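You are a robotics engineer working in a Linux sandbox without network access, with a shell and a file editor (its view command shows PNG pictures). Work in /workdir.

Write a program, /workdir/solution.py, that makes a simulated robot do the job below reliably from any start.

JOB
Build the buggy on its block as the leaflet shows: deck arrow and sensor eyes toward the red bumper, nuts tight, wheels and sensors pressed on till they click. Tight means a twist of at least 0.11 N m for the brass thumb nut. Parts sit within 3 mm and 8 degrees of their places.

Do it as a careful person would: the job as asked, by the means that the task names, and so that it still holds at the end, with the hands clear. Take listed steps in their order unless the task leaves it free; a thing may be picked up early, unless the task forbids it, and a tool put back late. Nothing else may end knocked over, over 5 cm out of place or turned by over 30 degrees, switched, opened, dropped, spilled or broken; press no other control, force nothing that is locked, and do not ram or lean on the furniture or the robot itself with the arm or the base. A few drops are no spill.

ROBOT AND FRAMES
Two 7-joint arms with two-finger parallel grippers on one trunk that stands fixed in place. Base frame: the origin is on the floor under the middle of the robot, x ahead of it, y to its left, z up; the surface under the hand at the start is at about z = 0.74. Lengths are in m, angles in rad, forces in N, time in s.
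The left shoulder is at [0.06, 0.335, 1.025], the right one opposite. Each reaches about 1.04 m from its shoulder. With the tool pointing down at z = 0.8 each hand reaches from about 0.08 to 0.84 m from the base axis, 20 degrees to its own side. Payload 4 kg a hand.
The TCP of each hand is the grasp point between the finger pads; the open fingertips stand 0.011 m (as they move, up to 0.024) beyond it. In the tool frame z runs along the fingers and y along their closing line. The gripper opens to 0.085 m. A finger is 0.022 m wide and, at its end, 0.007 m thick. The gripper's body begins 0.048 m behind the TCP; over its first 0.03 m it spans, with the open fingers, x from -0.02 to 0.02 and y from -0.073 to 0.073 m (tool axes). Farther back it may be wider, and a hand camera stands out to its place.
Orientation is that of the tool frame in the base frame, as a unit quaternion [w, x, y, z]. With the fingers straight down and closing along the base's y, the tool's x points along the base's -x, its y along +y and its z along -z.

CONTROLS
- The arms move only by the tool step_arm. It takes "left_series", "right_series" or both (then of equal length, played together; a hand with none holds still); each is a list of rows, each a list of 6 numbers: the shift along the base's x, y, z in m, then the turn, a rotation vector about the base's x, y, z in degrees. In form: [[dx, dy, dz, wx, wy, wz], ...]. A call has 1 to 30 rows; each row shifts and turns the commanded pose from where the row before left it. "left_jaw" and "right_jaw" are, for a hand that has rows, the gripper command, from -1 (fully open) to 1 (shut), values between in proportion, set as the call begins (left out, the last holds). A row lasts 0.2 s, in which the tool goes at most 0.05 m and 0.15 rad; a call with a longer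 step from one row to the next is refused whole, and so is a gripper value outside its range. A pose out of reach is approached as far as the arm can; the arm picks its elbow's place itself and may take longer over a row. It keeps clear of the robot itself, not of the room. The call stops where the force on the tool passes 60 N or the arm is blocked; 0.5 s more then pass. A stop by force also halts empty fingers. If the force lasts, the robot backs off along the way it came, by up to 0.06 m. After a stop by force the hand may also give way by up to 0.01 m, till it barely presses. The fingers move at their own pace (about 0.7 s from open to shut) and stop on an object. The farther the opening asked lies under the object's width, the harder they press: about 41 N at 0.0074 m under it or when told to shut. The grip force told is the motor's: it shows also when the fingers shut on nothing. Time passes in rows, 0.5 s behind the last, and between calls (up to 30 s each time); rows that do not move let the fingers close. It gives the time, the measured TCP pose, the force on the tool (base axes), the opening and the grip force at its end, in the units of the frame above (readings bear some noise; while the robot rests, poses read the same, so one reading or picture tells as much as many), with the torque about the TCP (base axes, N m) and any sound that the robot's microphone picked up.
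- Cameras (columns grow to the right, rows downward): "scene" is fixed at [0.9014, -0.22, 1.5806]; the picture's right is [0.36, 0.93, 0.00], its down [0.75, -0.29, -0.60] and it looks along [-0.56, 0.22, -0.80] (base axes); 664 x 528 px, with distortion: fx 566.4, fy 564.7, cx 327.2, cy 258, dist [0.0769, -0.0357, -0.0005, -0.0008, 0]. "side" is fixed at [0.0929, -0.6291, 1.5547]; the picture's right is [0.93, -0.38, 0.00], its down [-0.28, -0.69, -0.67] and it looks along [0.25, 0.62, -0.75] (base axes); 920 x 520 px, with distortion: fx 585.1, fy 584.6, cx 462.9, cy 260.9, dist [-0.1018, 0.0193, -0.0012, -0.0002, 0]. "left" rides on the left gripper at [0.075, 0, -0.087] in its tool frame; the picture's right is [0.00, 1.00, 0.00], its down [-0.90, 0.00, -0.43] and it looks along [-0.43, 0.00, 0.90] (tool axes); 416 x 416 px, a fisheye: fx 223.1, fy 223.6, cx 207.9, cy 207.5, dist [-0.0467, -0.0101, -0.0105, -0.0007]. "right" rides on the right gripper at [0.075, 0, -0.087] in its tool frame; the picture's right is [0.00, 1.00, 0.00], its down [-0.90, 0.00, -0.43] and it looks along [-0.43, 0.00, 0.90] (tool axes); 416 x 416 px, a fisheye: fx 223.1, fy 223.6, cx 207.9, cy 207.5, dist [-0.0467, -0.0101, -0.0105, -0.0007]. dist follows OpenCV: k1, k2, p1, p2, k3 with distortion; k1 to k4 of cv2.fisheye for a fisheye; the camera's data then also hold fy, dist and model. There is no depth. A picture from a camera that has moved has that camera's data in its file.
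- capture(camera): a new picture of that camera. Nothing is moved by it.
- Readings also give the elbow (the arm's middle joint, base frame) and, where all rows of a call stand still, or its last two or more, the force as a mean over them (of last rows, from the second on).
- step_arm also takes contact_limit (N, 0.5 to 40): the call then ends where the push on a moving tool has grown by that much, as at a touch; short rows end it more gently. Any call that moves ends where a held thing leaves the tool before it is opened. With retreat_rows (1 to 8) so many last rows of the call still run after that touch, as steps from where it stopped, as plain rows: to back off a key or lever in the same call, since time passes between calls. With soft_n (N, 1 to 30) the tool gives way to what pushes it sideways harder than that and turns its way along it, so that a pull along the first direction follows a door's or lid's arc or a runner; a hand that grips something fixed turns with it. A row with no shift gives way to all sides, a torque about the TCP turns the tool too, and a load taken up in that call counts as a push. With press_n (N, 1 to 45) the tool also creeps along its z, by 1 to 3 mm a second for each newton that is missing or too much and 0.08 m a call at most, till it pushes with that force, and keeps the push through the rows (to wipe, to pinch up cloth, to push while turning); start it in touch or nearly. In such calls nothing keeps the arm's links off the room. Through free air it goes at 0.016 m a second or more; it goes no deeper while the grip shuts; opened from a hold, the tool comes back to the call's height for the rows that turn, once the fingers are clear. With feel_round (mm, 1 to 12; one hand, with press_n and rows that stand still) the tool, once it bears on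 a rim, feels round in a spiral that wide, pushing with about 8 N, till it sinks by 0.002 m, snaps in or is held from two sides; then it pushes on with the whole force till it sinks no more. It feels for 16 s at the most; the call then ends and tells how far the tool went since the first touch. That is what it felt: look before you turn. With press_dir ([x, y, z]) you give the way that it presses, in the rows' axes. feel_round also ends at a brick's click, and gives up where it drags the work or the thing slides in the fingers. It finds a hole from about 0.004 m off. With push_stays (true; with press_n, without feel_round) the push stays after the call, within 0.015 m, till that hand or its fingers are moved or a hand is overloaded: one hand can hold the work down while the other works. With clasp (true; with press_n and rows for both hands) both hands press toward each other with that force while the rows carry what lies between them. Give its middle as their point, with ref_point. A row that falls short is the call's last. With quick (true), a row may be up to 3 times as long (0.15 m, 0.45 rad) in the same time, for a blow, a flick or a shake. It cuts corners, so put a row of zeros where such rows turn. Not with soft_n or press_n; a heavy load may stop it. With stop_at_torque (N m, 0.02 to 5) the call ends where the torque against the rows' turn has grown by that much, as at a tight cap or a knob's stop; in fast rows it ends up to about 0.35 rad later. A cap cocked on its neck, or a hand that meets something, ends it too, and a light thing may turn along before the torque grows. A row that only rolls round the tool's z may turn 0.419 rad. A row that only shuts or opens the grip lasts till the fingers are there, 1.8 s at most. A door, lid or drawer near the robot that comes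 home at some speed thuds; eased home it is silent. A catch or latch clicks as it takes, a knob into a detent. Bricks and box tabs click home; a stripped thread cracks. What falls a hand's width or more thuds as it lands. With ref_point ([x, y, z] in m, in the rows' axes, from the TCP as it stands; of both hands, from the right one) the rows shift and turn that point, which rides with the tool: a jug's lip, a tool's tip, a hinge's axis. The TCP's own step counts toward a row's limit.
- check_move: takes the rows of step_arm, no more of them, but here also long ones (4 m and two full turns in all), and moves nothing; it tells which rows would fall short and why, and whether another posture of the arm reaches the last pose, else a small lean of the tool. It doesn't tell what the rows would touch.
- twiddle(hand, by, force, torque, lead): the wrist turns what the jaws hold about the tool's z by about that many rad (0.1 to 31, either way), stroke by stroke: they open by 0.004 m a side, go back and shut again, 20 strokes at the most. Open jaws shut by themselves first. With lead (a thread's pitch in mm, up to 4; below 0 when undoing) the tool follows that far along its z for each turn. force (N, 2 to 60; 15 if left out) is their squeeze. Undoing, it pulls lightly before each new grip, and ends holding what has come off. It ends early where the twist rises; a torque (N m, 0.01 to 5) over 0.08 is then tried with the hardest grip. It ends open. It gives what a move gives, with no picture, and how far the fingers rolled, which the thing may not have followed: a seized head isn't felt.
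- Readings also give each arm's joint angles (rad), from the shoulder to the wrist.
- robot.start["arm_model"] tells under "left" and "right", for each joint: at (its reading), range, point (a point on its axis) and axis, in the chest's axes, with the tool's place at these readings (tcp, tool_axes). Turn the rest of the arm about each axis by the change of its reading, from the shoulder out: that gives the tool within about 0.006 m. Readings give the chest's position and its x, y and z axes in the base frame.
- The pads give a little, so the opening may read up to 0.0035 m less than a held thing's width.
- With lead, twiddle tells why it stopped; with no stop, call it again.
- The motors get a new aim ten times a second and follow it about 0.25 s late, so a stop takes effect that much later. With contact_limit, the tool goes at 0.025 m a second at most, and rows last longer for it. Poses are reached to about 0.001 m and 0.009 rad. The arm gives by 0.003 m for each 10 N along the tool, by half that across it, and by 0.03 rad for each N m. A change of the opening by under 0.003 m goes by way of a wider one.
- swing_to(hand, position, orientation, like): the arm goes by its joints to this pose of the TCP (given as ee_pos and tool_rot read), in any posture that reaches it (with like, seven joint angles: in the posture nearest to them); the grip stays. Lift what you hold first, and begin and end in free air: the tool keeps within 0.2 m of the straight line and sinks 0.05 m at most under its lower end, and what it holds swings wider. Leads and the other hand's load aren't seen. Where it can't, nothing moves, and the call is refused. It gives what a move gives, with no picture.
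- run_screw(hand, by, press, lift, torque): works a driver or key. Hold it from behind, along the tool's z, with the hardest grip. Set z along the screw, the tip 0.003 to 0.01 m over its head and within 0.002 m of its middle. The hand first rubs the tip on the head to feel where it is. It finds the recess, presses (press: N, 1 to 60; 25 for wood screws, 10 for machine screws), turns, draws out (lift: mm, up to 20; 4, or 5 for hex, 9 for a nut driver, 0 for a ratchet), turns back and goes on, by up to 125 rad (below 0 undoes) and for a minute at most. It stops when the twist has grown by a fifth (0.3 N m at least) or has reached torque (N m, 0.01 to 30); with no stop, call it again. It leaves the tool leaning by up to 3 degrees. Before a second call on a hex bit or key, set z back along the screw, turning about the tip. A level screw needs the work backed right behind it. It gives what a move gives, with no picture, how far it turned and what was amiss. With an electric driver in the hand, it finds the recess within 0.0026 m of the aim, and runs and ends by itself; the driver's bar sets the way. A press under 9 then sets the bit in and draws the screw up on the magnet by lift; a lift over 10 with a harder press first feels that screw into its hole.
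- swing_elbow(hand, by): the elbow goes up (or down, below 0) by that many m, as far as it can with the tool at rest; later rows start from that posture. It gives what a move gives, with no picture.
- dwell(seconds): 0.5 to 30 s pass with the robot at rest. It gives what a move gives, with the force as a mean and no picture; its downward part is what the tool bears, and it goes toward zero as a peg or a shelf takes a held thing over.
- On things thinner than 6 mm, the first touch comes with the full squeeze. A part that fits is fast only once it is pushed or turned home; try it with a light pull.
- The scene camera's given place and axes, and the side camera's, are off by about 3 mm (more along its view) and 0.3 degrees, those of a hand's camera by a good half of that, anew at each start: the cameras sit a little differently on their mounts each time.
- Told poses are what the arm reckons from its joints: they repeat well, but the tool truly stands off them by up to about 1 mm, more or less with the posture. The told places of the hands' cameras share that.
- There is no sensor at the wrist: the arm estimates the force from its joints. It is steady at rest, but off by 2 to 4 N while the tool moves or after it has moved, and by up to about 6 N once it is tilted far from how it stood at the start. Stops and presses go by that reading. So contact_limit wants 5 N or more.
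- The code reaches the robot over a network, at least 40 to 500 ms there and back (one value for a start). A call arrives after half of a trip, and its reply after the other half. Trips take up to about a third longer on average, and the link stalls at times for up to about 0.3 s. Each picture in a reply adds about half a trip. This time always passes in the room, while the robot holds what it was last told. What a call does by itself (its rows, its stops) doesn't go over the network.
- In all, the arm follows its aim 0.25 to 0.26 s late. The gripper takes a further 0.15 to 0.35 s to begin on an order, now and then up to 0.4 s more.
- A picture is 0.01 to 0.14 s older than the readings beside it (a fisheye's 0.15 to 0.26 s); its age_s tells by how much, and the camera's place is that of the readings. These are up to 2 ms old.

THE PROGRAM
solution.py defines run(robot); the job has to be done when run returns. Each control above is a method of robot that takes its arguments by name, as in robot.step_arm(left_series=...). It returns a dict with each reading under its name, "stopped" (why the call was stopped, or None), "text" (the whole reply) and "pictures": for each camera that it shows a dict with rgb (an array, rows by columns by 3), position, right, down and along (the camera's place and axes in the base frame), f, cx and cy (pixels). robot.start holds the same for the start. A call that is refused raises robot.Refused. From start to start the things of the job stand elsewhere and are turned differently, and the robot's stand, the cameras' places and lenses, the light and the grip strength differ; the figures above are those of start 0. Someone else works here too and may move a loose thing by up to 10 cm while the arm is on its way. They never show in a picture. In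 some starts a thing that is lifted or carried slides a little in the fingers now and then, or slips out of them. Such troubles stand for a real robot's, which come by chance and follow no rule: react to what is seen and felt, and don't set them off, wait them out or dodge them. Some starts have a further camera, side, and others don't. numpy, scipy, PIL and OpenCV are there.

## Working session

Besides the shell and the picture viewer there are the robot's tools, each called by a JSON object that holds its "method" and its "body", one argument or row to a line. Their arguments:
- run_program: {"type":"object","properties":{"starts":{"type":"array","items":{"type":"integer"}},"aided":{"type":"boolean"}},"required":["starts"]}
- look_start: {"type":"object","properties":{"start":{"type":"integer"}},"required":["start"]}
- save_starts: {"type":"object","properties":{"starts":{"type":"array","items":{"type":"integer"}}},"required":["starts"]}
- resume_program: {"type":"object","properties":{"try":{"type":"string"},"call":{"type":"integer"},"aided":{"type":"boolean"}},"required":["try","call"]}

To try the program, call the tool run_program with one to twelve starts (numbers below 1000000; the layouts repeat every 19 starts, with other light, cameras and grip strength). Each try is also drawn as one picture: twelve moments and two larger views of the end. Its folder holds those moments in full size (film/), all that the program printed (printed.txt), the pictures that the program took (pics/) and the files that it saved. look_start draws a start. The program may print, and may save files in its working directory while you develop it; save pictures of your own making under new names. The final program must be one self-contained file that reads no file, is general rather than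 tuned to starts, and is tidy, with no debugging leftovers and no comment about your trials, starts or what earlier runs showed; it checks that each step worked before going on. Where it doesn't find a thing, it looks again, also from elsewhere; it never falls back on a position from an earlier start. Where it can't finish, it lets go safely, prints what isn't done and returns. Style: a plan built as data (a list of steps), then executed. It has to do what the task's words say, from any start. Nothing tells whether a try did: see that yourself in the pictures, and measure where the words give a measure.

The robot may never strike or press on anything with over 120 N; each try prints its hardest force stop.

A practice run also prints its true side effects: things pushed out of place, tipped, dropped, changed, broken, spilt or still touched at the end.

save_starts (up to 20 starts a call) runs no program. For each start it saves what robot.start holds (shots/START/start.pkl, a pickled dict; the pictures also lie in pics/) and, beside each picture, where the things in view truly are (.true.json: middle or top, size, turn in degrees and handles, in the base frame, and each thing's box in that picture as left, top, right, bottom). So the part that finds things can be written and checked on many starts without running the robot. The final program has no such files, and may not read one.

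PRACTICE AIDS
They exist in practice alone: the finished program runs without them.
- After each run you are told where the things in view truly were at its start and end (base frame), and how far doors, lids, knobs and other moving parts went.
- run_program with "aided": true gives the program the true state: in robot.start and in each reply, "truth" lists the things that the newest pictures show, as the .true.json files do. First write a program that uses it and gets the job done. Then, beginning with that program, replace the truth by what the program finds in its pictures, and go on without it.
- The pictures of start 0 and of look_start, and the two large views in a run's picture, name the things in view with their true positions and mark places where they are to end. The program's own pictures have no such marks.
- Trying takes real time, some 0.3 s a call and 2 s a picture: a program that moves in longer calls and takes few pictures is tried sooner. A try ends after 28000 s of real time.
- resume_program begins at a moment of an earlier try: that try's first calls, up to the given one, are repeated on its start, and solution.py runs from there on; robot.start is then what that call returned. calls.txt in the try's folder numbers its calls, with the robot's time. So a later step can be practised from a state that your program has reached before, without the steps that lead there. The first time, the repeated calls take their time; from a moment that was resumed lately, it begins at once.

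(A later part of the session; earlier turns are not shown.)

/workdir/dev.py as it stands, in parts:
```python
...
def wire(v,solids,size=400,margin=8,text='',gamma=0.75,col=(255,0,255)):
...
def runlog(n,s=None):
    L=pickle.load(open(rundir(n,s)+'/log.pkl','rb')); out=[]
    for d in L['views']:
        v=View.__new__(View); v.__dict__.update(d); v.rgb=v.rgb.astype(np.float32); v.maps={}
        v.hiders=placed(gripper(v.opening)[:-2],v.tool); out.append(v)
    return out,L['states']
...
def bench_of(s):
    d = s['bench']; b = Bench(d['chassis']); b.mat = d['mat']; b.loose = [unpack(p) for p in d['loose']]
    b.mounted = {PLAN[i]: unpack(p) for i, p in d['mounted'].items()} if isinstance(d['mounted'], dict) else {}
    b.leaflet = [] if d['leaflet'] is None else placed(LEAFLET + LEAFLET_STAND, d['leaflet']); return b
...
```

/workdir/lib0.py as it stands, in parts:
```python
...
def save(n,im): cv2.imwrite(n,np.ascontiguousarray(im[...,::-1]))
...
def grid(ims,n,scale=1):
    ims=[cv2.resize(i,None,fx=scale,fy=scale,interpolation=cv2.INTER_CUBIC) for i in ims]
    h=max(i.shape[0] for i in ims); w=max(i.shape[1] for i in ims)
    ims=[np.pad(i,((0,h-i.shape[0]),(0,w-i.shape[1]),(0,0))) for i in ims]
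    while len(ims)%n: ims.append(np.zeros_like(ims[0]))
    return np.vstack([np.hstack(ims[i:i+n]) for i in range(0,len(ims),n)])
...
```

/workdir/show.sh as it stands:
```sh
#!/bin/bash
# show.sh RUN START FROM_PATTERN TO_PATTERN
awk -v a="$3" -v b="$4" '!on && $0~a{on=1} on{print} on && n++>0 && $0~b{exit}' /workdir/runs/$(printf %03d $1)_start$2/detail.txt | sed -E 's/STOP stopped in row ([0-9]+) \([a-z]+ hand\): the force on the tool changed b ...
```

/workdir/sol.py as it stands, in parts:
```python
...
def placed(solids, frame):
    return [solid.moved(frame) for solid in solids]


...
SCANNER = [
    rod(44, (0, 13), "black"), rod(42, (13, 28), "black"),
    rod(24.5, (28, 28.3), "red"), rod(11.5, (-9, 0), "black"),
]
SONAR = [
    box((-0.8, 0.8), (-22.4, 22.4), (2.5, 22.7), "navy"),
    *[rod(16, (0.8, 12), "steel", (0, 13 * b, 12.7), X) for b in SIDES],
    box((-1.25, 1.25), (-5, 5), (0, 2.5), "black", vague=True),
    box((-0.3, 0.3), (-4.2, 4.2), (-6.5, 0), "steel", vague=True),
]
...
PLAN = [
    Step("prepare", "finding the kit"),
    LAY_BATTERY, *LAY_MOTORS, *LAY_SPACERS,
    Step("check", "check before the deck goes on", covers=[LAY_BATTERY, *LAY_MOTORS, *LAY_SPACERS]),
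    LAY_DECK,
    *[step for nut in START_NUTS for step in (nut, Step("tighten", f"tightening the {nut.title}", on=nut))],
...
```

{"method": "run_program", "body": {
  "starts": [1,6,7,9,10,12,14,11],
  "aided": true
}}

```text
start 1: the program ran to its end; ended at 502 s after 299 calls; force stops 0; side effects: none; picture: runs/016_start1/film.png
truly, at the start (base frame, m): purple drive battery middle [0.343, 0.265, 0.757], turned 12.0 degrees; yellow gear motor middle [0.461, 0.159, 0.759], turned 90.0 degrees; white deck spacer middle [0.702, 0.095, 0.751], turned -22.0 degrees; yellow gear motor middle [0.528, 0.159, 0.759], turned 90.0 degrees; white deck spacer middle [0.536, 0.348, 0.751], turned 76.0 degrees; yellow gear motor middle [0.461, 0.264, 0.759], turned -90.0 degrees; white deck spacer middle [0.651, 0.079, 0.759], turned -32.0 degrees; yellow gear motor middle [0.528, 0.264, 0.759], turned -90.0 degrees; white deck spacer middle [0.312, 0.008, 0.751], turned -28.0 degrees; orange buggy deck middle [0.49, -0.252, 0.776], turned -90.0 degrees; white-rimmed road wheel middle [0.611, 0.166, 0.778], turned -90.0 degrees; white-rimmed road wheel middle [0.611, 0.261, 0.778], turned -90.0 degrees; white-rimmed road wheel middle [0.611, -0.204, 0.778], turned -90.0 degrees; white-rimmed road wheel middle [0.611, -0.299, 0.778], turned -90.0 degrees; brass thumb nut middle [0.349, 0.186, 0.753], turned 153.0 degrees; brass thumb nut middle [0.447, -0.029, 0.753], turned -84.0 degrees
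truly, at the end (base frame, m): purple drive battery middle [0.343, 0.265, 0.757], turned 12.0 degrees; yellow gear motor middle [0.462, 0.16, 0.759], turned 90.0 degrees; white deck spacer middle [0.57, 0.066, 0.786], turned -52.0 degrees; yellow gear motor middle [0.529, 0.16, 0.759], turned 90.0 degrees; white deck spacer middle [0.499, 0.066, 0.786], turned 43.0 degrees; yellow gear motor middle [0.461, 0.265, 0.759], turned -90.0 degrees; white deck spacer middle [0.571, -0.106, 0.786], turned -20.0 degrees; yellow gear motor middle [0.528, 0.265, 0.759], turned -90.0 degrees; white deck spacer middle [0.499, -0.106, 0.786], turned 2.0 degrees; orange buggy deck middle [0.535, -0.02, 0.812], turned -90.0 degrees; white-rimmed road wheel middle [0.611, 0.166, 0.778], turned -90.0 degrees; white-rimmed road wheel middle [0.611, 0.261, 0.778], turned -90.0 degrees; white-rimmed road wheel middle [0.611, -0.204, 0.778], turned -90.0 degrees; white-rimmed road wheel middle [0.573, -0.408, 0.77], turned -90.0 degrees; brass thumb nut middle [0.349, 0.186, 0.753], turned 153.0 degrees; brass thumb nut middle [0.447, -0.029, 0.753], turned -84.0 degrees
calls 299 t 501 cpu 85

start 6: the program ran to its end; ended at 583 s after 334 calls; force stops 0; side effects: none; picture: runs/016_start6/film.png
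truly, at the start (base frame, m): purple drive battery middle [0.343, 0.345, 0.757], turned 108.0 degrees; yellow gear motor middle [0.411, 0.21, 0.759], turned 90.0 degrees; white deck spacer middle [0.279, -0.042, 0.759], turned -47.0 degrees; yellow gear motor middle [0.479, 0.21, 0.759], turned 90.0 degrees; white deck spacer middle [0.573, -0.052, 0.759], turned -116.0 degrees; yellow gear motor middle [0.411, 0.315, 0.759], turned -90.0 degrees; white deck spacer middle [0.266, -0.201, 0.751], turned -156.0 degrees; yellow gear motor middle [0.479, 0.315, 0.759], turned -90.0 degrees; white deck spacer middle [0.359, 0.235, 0.759], turned -176.0 degrees; orange buggy deck middle [0.44, -0.202, 0.776], turned -90.0 degrees; white-rimmed road wheel middle [0.562, 0.216, 0.778], turned -90.0 degrees; white-rimmed road wheel middle [0.562, 0.311, 0.778], turned -90.0 degrees; white-rimmed road wheel middle [0.562, -0.154, 0.778], turned -90.0 degrees; white-rimmed road wheel middle [0.562, -0.249, 0.778], turned -90.0 degrees; brass thumb nut middle [0.579, 0.075, 0.753], turned 165.0 degrees; brass thumb nut middle [0.413, -0.019, 0.753], turned 8.0 degrees
truly, at the end (base frame, m): purple drive battery middle [0.343, 0.345, 0.757], turned 108.0 degrees; yellow gear motor middle [0.412, 0.209, 0.759], turned 90.0 degrees; white deck spacer middle [0.45, -0.058, 0.786], turned -86.0 degrees; yellow gear motor middle [0.479, 0.209, 0.759], turned 90.0 degrees; white deck spacer middle [0.522, -0.058, 0.786], turned -120.0 degrees; yellow gear motor middle [0.412, 0.314, 0.759], turned -90.0 degrees; white deck spacer middle [0.451, 0.114, 0.786], turned -40.0 degrees; yellow gear motor middle [0.479, 0.314, 0.759], turned -90.0 degrees; white deck spacer middle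 [0.523, 0.114, 0.786], turned -136.0 degrees; orange buggy deck middle [0.487, 0.028, 0.812], turned -90.0 degrees; white-rimmed road wheel middle [0.562, 0.216, 0.778], turned -90.0 degrees; white-rimmed road wheel middle [0.562, 0.311, 0.778], turned -90.0 degrees; white-rimmed road wheel middle [0.562, -0.154, 0.778], turned -90.0 degrees; white-rimmed road wheel middle [0.562, -0.249, 0.778], turned -90.0 degrees; brass thumb nut middle [0.579, 0.075, 0.753], turned 165.0 degrees; brass thumb nut middle [0.413, -0.019, 0.753], turned 8.0 degrees
calls 334 t 583 cpu 79

start 7: the program ran to its end; ended at 423 s after 275 calls; force stops 0; side effects: none; picture: runs/016_start7/film.png
truly, at the start (base frame, m): purple drive battery middle [0.262, 0.21, 0.755], turned 83.0 degrees; yellow gear motor middle [0.412, 0.16, 0.759], turned 90.0 degrees; white deck spacer middle [0.289, -0.1, 0.759], turned 56.0 degrees; yellow gear motor middle [0.479, 0.16, 0.759], turned 90.0 degrees; white deck spacer middle [0.398, 0.09, 0.759], turned 65.0 degrees; yellow gear motor middle [0.412, 0.265, 0.759], turned -90.0 degrees; white deck spacer middle [0.395, 0.319, 0.759], turned 64.0 degrees; yellow gear motor middle [0.479, 0.265, 0.759], turned -90.0 degrees; white deck spacer middle [0.395, -0.064, 0.759], turned 17.0 degrees; orange buggy deck middle [0.44, -0.252, 0.776], turned -90.0 degrees; white-rimmed road wheel middle [0.562, 0.166, 0.778], turned -90.0 degrees; white-rimmed road wheel middle [0.562, 0.261, 0.778], turned -90.0 degrees; white-rimmed road wheel middle [0.562, -0.204, 0.778], turned -90.0 degrees; white-rimmed road wheel middle [0.562, -0.299, 0.778], turned -90.0 degrees; brass thumb nut middle [0.247, -0.147, 0.745],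 turned 31.0 degrees; brass thumb nut middle [0.596, -0.036, 0.753], turned -22.0 degrees
truly, at the end (base frame, m): purple drive battery middle [0.262, 0.21, 0.755], turned 83.0 degrees; yellow gear motor middle [0.412, 0.16, 0.759], turned 90.0 degrees; white deck spacer middle [0.449, -0.105, 0.786], turned -32.0 degrees; yellow gear motor middle [0.479, 0.16, 0.759], turned 90.0 degrees; white deck spacer middle [0.522, 0.066, 0.786], turned 68.0 degrees; yellow gear motor middle [0.412, 0.265, 0.759], turned -90.0 degrees; white deck spacer middle [0.45, 0.066, 0.786], turned 111.0 degrees; yellow gear motor middle [0.479, 0.265, 0.759], turned -90.0 degrees; white deck spacer middle [0.521, -0.106, 0.786], turned 3.0 degrees; orange buggy deck middle [0.486, -0.019, 0.812], turned -90.0 degrees; white-rimmed road wheel middle [0.562, 0.166, 0.778], turned -90.0 degrees; white-rimmed road wheel middle [0.562, 0.261, 0.778], turned -90.0 degrees; white-rimmed road wheel middle [0.562, -0.204, 0.778], turned -90.0 degrees; white-rimmed road wheel middle [0.562, -0.299, 0.778], turned -90.0 degrees; brass thumb nut middle [0.247, -0.147, 0.745], turned 31.0 degrees; brass thumb nut middle [0.596, -0.036, 0.753], turned -22.0 degrees
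calls 275 t 423 cpu 71

start 9: the program ran to its end; ended at 856 s after 510 calls; force stops 0; side effects: none; picture: runs/016_start9/film.png
truly, at the start (base frame, m): purple drive battery middle [0.334, 0.107, 0.757], turned 70.0 degrees; yellow gear motor middle [0.461, 0.01, 0.759], turned 90.0 degrees; white deck spacer middle [0.39, 0.131, 0.759], turned -137.0 degrees; yellow gear motor middle [0.528, 0.01, 0.759], turned 90.0 degrees; white deck spacer middle [0.412, 0.016, 0.759], turned 46.0 degrees; yellow gear motor middle [0.461, 0.115, 0.759], turned -90.0 degrees; white deck spacer middle [0.379, -0.342, 0.759], turned 11.0 degrees; yellow gear motor middle [0.528, 0.115, 0.759], turned -90.0 degrees; white deck spacer middle [0.348, -0.221, 0.759], turned 21.0 degrees; orange buggy deck middle [0.49, -0.402, 0.776], turned -90.0 degrees; white-rimmed road wheel middle [0.611, 0.017, 0.778], turned -90.0 degrees; white-rimmed road wheel middle [0.611, 0.112, 0.778], turned -90.0 degrees; white-rimmed road wheel middle [0.612, -0.353, 0.778], turned -90.0 degrees; white-rimmed road wheel middle [0.612, -0.448, 0.778], turned -90.0 degrees; brass thumb nut middle [0.702, -0.244, 0.745], turned -70.0 degrees; brass thumb nut middle [0.316, -0.507, 0.745], turned -51.0 degrees
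truly, at the end (base frame, m): purple drive battery middle [0.334, 0.107, 0.757], turned 70.0 degrees; yellow gear motor middle [0.462, 0.01, 0.759], turned 90.0 degrees; white deck spacer middle [0.499, -0.084, 0.786], turned -169.0 degrees; yellow gear motor middle [0.529, 0.01, 0.759], turned 90.0 degrees; white deck spacer middle [0.571, -0.084, 0.786], turned 56.0 degrees; yellow gear motor middle [0.461, 0.115, 0.759], turned -90.0 degrees; white deck spacer middle [0.572, -0.255, 0.786], turned 97.0 degrees; yellow gear motor middle [0.528, 0.115, 0.759], turned -90.0 degrees; white deck spacer middle [0.5, -0.255, 0.786], turned -38.0 degrees; orange buggy deck middle [0.536, -0.169, 0.812], turned -90.0 degrees; white-rimmed road wheel middle [0.612, 0.017, 0.778], turned -90.0 degrees; white-rimmed road wheel middle [0.611, 0.112, 0.778], turned -90.0 degrees; white-rimmed road wheel middle [0.612, -0.353, 0.778], turned -90.0 degrees; white-rimmed road wheel middle [0.612, -0.448, 0.778], turned -90.0 degrees; brass thumb nut middle [0.702, -0.244, 0.745], turned -70.0 degrees; brass thumb nut middle [0.316, -0.507, 0.745], turned -51.0 degrees
sonar: no sonar is to be seen
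sonar: no sonar is to be seen
sonar: no sonar is to be seen
SKIP sonar
calls 510 t 856 cpu 137

start 10: the program ran to its end; ended at 449 s after 243 calls; force stops 0; side effects: none; picture: runs/016_start10/film.png
truly, at the start (base frame, m): purple drive battery middle [0.681, 0.229, 0.755], turned -110.0 degrees; yellow gear motor middle [0.461, 0.06, 0.759], turned 90.0 degrees; white deck spacer middle [0.294, -0.243, 0.751], turned 180.0 degrees; yellow gear motor middle [0.528, 0.06, 0.759], turned 90.0 degrees; white deck spacer middle [0.69, -0.104, 0.751], turned 95.0 degrees; yellow gear motor middle [0.461, 0.165, 0.759], turned -90.0 degrees; white deck spacer middle [0.572, 0.154, 0.759], turned 65.0 degrees; yellow gear motor middle [0.528, 0.165, 0.759], turned -90.0 degrees; white deck spacer middle [0.337, -0.07, 0.759], turned 142.0 degrees; orange buggy deck middle [0.49, -0.352, 0.776], turned -90.0 degrees; white-rimmed road wheel middle [0.611, 0.067, 0.778], turned -90.0 degrees; white-rimmed road wheel middle [0.611, 0.162, 0.778], turned -90.0 degrees; white-rimmed road wheel middle [0.612, -0.303, 0.778], turned -90.0 degrees; white-rimmed road wheel middle [0.612, -0.398, 0.778], turned -90.0 degrees; brass thumb nut middle [0.472, -0.071, 0.753], turned 158.0 degrees; brass thumb nut middle [0.687, -0.052, 0.745], turned 65.0 degrees
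truly, at the end (base frame, m): purple drive battery middle [0.682, 0.229, 0.755], turned -110.0 degrees; yellow gear motor middle [0.461, 0.06, 0.759], turned 90.0 degrees; white deck spacer middle [0.5, -0.206, 0.786], turned 119.0 degrees; yellow gear motor middle [0.528, 0.06, 0.759], turned 90.0 degrees; white deck spacer middle [0.572, -0.206, 0.786], turned 125.0 degrees; yellow gear motor middle [0.461, 0.165, 0.759], turned -90.0 degrees; white deck spacer middle [0.571, -0.034, 0.786], turned -12.0 degrees; yellow gear motor middle [0.528, 0.165, 0.759], turned -90.0 degrees; white deck spacer middle [0.499, -0.034, 0.786], turned 131.0 degrees; orange buggy deck middle [0.535, -0.12, 0.812], turned -90.0 degrees; white-rimmed road wheel middle [0.611, 0.067, 0.778], turned -90.0 degrees; white-rimmed road wheel middle [0.611, 0.162, 0.778], turned -90.0 degrees; white-rimmed road wheel middle [0.612, -0.303, 0.778], turned -90.0 degrees; white-rimmed road wheel middle [0.612, -0.398, 0.778], turned -90.0 degrees; brass thumb nut middle [0.472, -0.071, 0.753], turned 158.0 degrees; brass thumb nut middle [0.687, -0.052, 0.745], turned 65.0 degrees
sonar: no hand can bring a sonar to its place
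sonar: no hand can bring a sonar to its place
sonar: no hand can bring a sonar to its place
SKIP sonar
calls 243 t 449 cpu 91

start 12: the program ran to its end; ended at 976 s after 483 calls; force stops 0; side effects: none; picture: runs/016_start12/film.png
truly, at the start (base frame, m): purple drive battery middle [0.271, -0.031, 0.757], turned -87.0 degrees; yellow gear motor middle [0.411, 0.06, 0.759], turned 90.0 degrees; white deck spacer middle [0.304, 0.229, 0.751], turned -163.0 degrees; yellow gear motor middle [0.478, 0.06, 0.759], turned 90.0 degrees; white deck spacer middle [0.379, -0.047, 0.759], turned -26.0 degrees; yellow gear motor middle [0.411, 0.165, 0.759], turned -90.0 degrees; white deck spacer middle [0.529, 0.145, 0.759], turned -14.0 degrees; yellow gear motor middle [0.478, 0.165, 0.759], turned -90.0 degrees; white deck spacer middle [0.286, -0.441, 0.759], turned -57.0 degrees; orange buggy deck middle [0.44, -0.352, 0.776], turned -90.0 degrees; white-rimmed road wheel middle [0.561, 0.067, 0.778], turned -90.0 degrees; white-rimmed road wheel middle [0.561, 0.162, 0.778], turned -90.0 degrees; white-rimmed road wheel middle [0.562, -0.303, 0.778], turned -90.0 degrees; white-rimmed road wheel middle [0.562, -0.398, 0.778], turned -90.0 degrees; brass thumb nut middle [0.288, -0.287, 0.753], turned 98.0 degrees; brass thumb nut middle [0.372, -0.14, 0.753], turned -81.0 degrees
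truly, at the end (base frame, m): purple drive battery middle [0.27, -0.031, 0.756], turned -88.0 degrees; yellow gear motor middle [0.412, 0.059, 0.759], turned 90.0 degrees; white deck spacer middle [0.439, -0.088, 0.786], turned -159.0 degrees; yellow gear motor middle [0.479, 0.059, 0.759], turned 90.0 degrees; white deck spacer middle [0.516, -0.258, 0.786], turned -54.0 degrees; yellow gear motor middle [0.412, 0.164, 0.759], turned -90.0 degrees; white deck spacer middle [0.511, -0.086, 0.786], turned -74.0 degrees; yellow gear motor middle [0.479, 0.164, 0.759], turned -90.0 degrees; white deck spacer middle [0.444, -0.26, 0.786], turned -69.0 degrees; orange buggy deck middle [0.478, -0.174, 0.812], turned -89.0 degrees; white-rimmed road wheel middle [0.562, 0.066, 0.778], turned -90.0 degrees; white-rimmed road wheel middle [0.562, 0.161, 0.778], turned -90.0 degrees; white-rimmed road wheel middle [0.562, -0.304, 0.778], turned -90.0 degrees; white-rimmed road wheel middle [0.562, -0.399, 0.778], turned -90.0 degrees; brass thumb nut middle [0.288, -0.287, 0.753], turned 98.0 degrees; brass thumb nut middle [0.372, -0.14, 0.753], turned -81.0 degrees
scanner: the scanner doesn't go into its place
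scanner: the scanner isn't where it was
scanner: no scanner is to be seen
SKIP scanner
calls 483 t 975 cpu 162

start 14: the program ran to its end; ended at 687 s after 325 calls; force stops 0; side effects: none; picture: runs/016_start14/film.png
truly, at the start (base frame, m): purple drive battery middle [0.37, 0.184, 0.757], turned 61.0 degrees; yellow gear motor middle [0.461, 0.06, 0.759], turned 90.0 degrees; white deck spacer middle [0.643, -0.116, 0.759], turned -149.0 degrees; yellow gear motor middle [0.528, 0.06, 0.759], turned 90.0 degrees; white deck spacer middle [0.568, 0.03, 0.759], turned 128.0 degrees; yellow gear motor middle [0.461, 0.165, 0.759], turned -90.0 degrees; white deck spacer middle [0.375, -0.045, 0.759], turned 159.0 degrees; yellow gear motor middle [0.528, 0.165, 0.759], turned -90.0 degrees; white deck spacer middle [0.313, -0.304, 0.746], turned -90.0 degrees; orange buggy deck middle [0.49, -0.352, 0.776], turned -90.0 degrees; white-rimmed road wheel middle [0.611, 0.067, 0.778], turned -90.0 degrees; white-rimmed road wheel middle [0.611, 0.162, 0.778], turned -90.0 degrees; white-rimmed road wheel middle [0.612, -0.303, 0.778], turned -90.0 degrees; white-rimmed road wheel middle [0.612, -0.398, 0.778], turned -90.0 degrees; brass thumb nut middle [0.326, -0.409, 0.753], turned 105.0 degrees; brass thumb nut middle [0.316, -0.093, 0.748], turned 65.0 degrees
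truly, at the end (base frame, m): purple drive battery middle [0.37, 0.184, 0.757], turned 61.0 degrees; yellow gear motor middle [0.461, 0.06, 0.759], turned 90.0 degrees; white deck spacer middle [0.571, -0.206, 0.786], turned -147.0 degrees; yellow gear motor middle [0.528, 0.06, 0.759], turned 90.0 degrees; white deck spacer middle [0.571, -0.034, 0.786], turned 130.0 degrees; yellow gear motor middle [0.461, 0.165, 0.759], turned -90.0 degrees; white deck spacer middle [0.499, -0.207, 0.786], turned -142.0 degrees; yellow gear motor middle [0.528, 0.165, 0.759], turned -90.0 degrees; white deck spacer middle [0.499, -0.035, 0.786], turned -68.0 degrees; orange buggy deck middle [0.535, -0.121, 0.812], turned -90.0 degrees; white-rimmed road wheel middle [0.611, 0.067, 0.778], turned -90.0 degrees; white-rimmed road wheel middle [0.611, 0.162, 0.778], turned -90.0 degrees; white-rimmed road wheel middle [0.612, -0.303, 0.778], turned -90.0 degrees; white-rimmed road wheel middle [0.612, -0.398, 0.778], turned -90.0 degrees; brass thumb nut middle [0.326, -0.409, 0.753], turned 105.0 degrees; brass thumb nut middle [0.316, -0.093, 0.748], turned 66.0 degrees
calls 325 t 687 cpu 133

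start 11: the program ran to its end; ended at 494 s after 309 calls; force stops 0; side effects: none; picture: runs/016_start11/film.png
truly, at the start (base frame, m): purple drive battery middle [0.295, 0.298, 0.749], turned -64.0 degrees; yellow gear motor middle [0.361, 0.06, 0.759], turned 90.0 degrees; white deck spacer middle [0.49, 0.215, 0.759], turned -105.0 degrees; yellow gear motor middle [0.428, 0.06, 0.759], turned 90.0 degrees; white deck spacer middle [0.592, -0.023, 0.751], turned -156.0 degrees; yellow gear motor middle [0.361, 0.165, 0.759], turned -90.0 degrees; white deck spacer middle [0.205, 0.097, 0.751], turned -126.0 degrees; yellow gear motor middle [0.428, 0.165, 0.759], turned -90.0 degrees; white deck spacer middle [0.377, 0.004, 0.759], turned 77.0 degrees; orange buggy deck middle [0.39, -0.352, 0.776], turned -90.0 degrees; white-rimmed road wheel middle [0.511, 0.067, 0.778], turned -90.0 degrees; white-rimmed road wheel middle [0.511, 0.162, 0.778], turned -90.0 degrees; white-rimmed road wheel middle [0.512, -0.303, 0.778], turned -90.0 degrees; white-rimmed road wheel middle [0.512, -0.398, 0.778], turned -90.0 degrees; brass thumb nut middle [0.234, -0.282, 0.753], turned -5.0 degrees; brass thumb nut middle [0.36, -0.073, 0.753], turned -91.0 degrees
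truly, at the end (base frame, m): purple drive battery middle [0.295, 0.298, 0.749], turned -64.0 degrees; yellow gear motor middle [0.361, 0.06, 0.759], turned 90.0 degrees; white deck spacer middle [0.399, -0.033, 0.786], turned -118.0 degrees; yellow gear motor middle [0.428, 0.06, 0.759], turned 90.0 degrees; white deck spacer middle [0.472, -0.034, 0.786], turned -172.0 degrees; yellow gear motor middle [0.361, 0.165, 0.759], turned -90.0 degrees; white deck spacer middle [0.399, -0.206, 0.786], turned 160.0 degrees; yellow gear motor middle [0.428, 0.165, 0.759], turned -90.0 degrees; white deck spacer middle [0.471, -0.206, 0.786], turned 37.0 degrees; orange buggy deck middle [0.436, -0.12, 0.812], turned -90.0 degrees; white-rimmed road wheel middle [0.511, 0.067, 0.778], turned -90.0 degrees; white-rimmed road wheel middle [0.511, 0.162, 0.778], turned -90.0 degrees; white-rimmed road wheel middle [0.512, -0.303, 0.778], turned -90.0 degrees; white-rimmed road wheel middle [0.512, -0.398, 0.778], turned -90.0 degrees; brass thumb nut middle [0.234, -0.282, 0.753], turned -5.0 degrees; brass thumb nut middle [0.36, -0.073, 0.753], turned -91.0 degrees
front left spacer: the spacer isn't where it was
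calls 309 t 494 cpu 80
```

```bash
cd /workdir; grep -hE '^DONE (sonar|scanner)' runs/016_start*/detail.txt | tr '\n' ';'; echo; ./show.sh 16 7 'STEP 26' 'STEP 1 ' | grep -v -E '^STATE|\? track' | cut -c1-150 | head -42
```

```text
DONE sonar t439 wall848 ;DONE scanner t466 wall899 ;DONE scanner t414 wall762 ;DONE sonar t436 wall824 ;DONE scanner t460 wall873 ;DONE sonar t528 wall937 ;DONE sonar t609 wall1081 ;DONE scanner t642 wall1144 ;DONE sonar t504 wall899 ;DONE scanner t546 wall991 ;DONE sonar t367 wall675 ;DONE scanner t390 wall715 ;DONE scanner t820 wall1312 ;
STEP 26 sonar
 plan sonar (400.0 35.4 760.5) yaw 53.8 tilt 90.0 0.1s right cost 8.0 grip 0.5 m5 pick [381.9 47.5 774.3] y146 l[-25. -37.] place [485.4 -85.1 832.1] 
 #223 t347 r n15 jaw=-0.29 -> [355.6 65.7 805.8] w55.2 F[-1.2 0. 3.5] 
 #224 look 54 pick<fetch<click [355.6 65.7 805.8] y146 l[-25. -37.]
 ? hover sonar (400.8 35.1 760.5) yaw 49.6 tilt 90.0 0.37
 #225 t348 r n2 -> [365.1 58.9 796.2] w55.2 F[0.1 0.2 2.8] 
 #226 t351 r n8 limit=8 -> [382.9 47.3 774.2] w55.2 F[0.4 0.8 -0.3] 
 #227 t352 r n1 jaw=1.0 -> [382.7 47.3 774.2] w44.7 F[-0.6 -0.4 1.6] 
 #228 t353 r n2 -> [382.5 46.8 794.3] w44.7 F[1.2 1.2 1.3] 
 #230 t359 r n26 -> [485.2 -85.1 852.5] w44.7 F[-2.4 1.4 1.6] 
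 #231 look 55 take_aim<insert<click [485.2 -85.1 852.5] y-90 l[-45. 0.]
 buggy True [0.4 0.9 0. ] mm [0. 0. 0.] deg (486.2 -19.7 775.5) yaw -90.2 tilt 0.0 0.2s
 #232 t361 r n2 -> [485.2 -84.2 844.9] w44.7 F[-1.7 2.3 2.4] 
 #233 t361 r n1 -> [486.4 -84.1 842.1] w44.7 F[-1.2 1.6 4.3] 
 #234 t363 r n6 limit=6 -> [485.7 -84.1 831.9] w44.7 F[-2.7 2.9 7. ] heard: snap
 inserted [-0.1 0.2 -0.2] mm [-0. -0.1 0.3] deg
 #235 t364 r n1 -> [485.6 -84.1 832. ] w44.7 F[-2.4 2.5 3.2] 
 #236 t365 r n1 jaw=-0.22 -> [485.6 -84.1 831.9] w52.1 F[-1.3 2. 2.7] 
 #237 t367 r n6 -> [485.2 -52.6 863.7] w52.1 F[-1.3 -0.1 1.4] 
 #238 look 56 click<build<main [485.2 -52.6 863.7] y-90 l[-45. -0.]
 buggy True [0.3 0.7 0. ] mm [0. 0. -0.1] deg (486.5 -19.0 775.5) yaw -90.3 tilt 0.0 0.2s
 ? in place? sonar [-0. -1.5 -0.6] mm [-0.3 0.2 -0.1] deg 0.85
DONE sonar t367 wall675 
STEP 27 scanner
 plan scanner (266.9 73.1 749.6) yaw -90.1 tilt 0.4 0.1s right cost 1.0 grip 0.0 m5 pick [267. 73.1 774.1] y-120 l[-0. 0.] place [486.4 -1. 853. ] y-1
 #242 t371 r n14 jaw=-0.27 -> [267.2 72.2 819.4] w54.0 F[1.2 -0.9 0.9] 
 #243 look 57 pick<fetch<click [267.2 72.2 819.4] y-120 l[0. 0.]
 ? hover scanner (268.2 72.3 749.6) yaw -90.1 tilt 0.4 0.49
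 #244 t372 r n2 -> [268.8 72.4 804. ] w54.0 F[-0.6 -1.7 -0.1] 
 #245 t374 r n8 limit=8 -> [268.8 72.6 774.5] w54.0 F[3.6 -0.3 1.2] 
 #246 t376 r n1 jaw=1.0 -> [268.8 72.5 774.7] w44.1 F[3.5 -0.6 1.5] 
 #247 t377 r n2 -> [269.4 72.3 794.7] w44.1 F[-0.9 -1.7 -0.9] 
 #249 t380 r n11 -> [486.4 -1.3 876.1] w44.1 F[2.5 0.1 0.9] 
 #250 look 58 take_aim<insert<click [486.4 -1.3 876.1] y-135 l[-0. -0.]
 buggy True [-0.1 -1.1 0. ] mm [0. 0. 0.1] deg (486.4 -20.1 775.5) yaw -90.2 tilt 0.0 0.2s
 #251 t381 r n2 -> [487.5 -1. 870.2] w44.1 F[1.1 1.2 1.7] 
 #252 t382 r n1 -> [486.7 -1.9 865.2] w44.1 F[0.8 0.8 0. ] 
 #253 t384 r n7 limit=6 -> [486.7 -1.6 852.7] w44.1 F[0.4 -1.1 3.6] 
 #254 t386 r n5 limit=12 -> [486.8 -1.9 851.6] w44.1 F[2.1 -1.6 10. ] heard: snap
 inserted [0.3 -0.1 -2.1] mm [0.2 0.2 -0. ] deg
 #255 t387 r n2 -> [486.9 -2. 851.7] w44.1 F[3.2 -0.3 2.9] 
 #256 t388 r n1 jaw=-0.2 -> [486.8 -2. 851.8] w51.7 F[1.9 -0.5 1.2] 
```

```bash
cd /workdir && cat > k5.py <<'EOF'
from dev import *
import sys
ims=[]
for s in map(int,sys.argv[2:]):
    vs,S=runlog(int(sys.argv[1]),s); b=bench_of(S['end']); v=vs[-4]
    ims.append(wire(v,placed(SONAR,b.chassis@PLAN[26].seat)+placed(SCANNER,b.chassis@PLAN[27].seat),330,14,str(s),.8))
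save('v/a.png',grid(ims,4))
EOF
python k5.py 16 1 6 7 9 10 11 12 14
```

```text
(no output)
```

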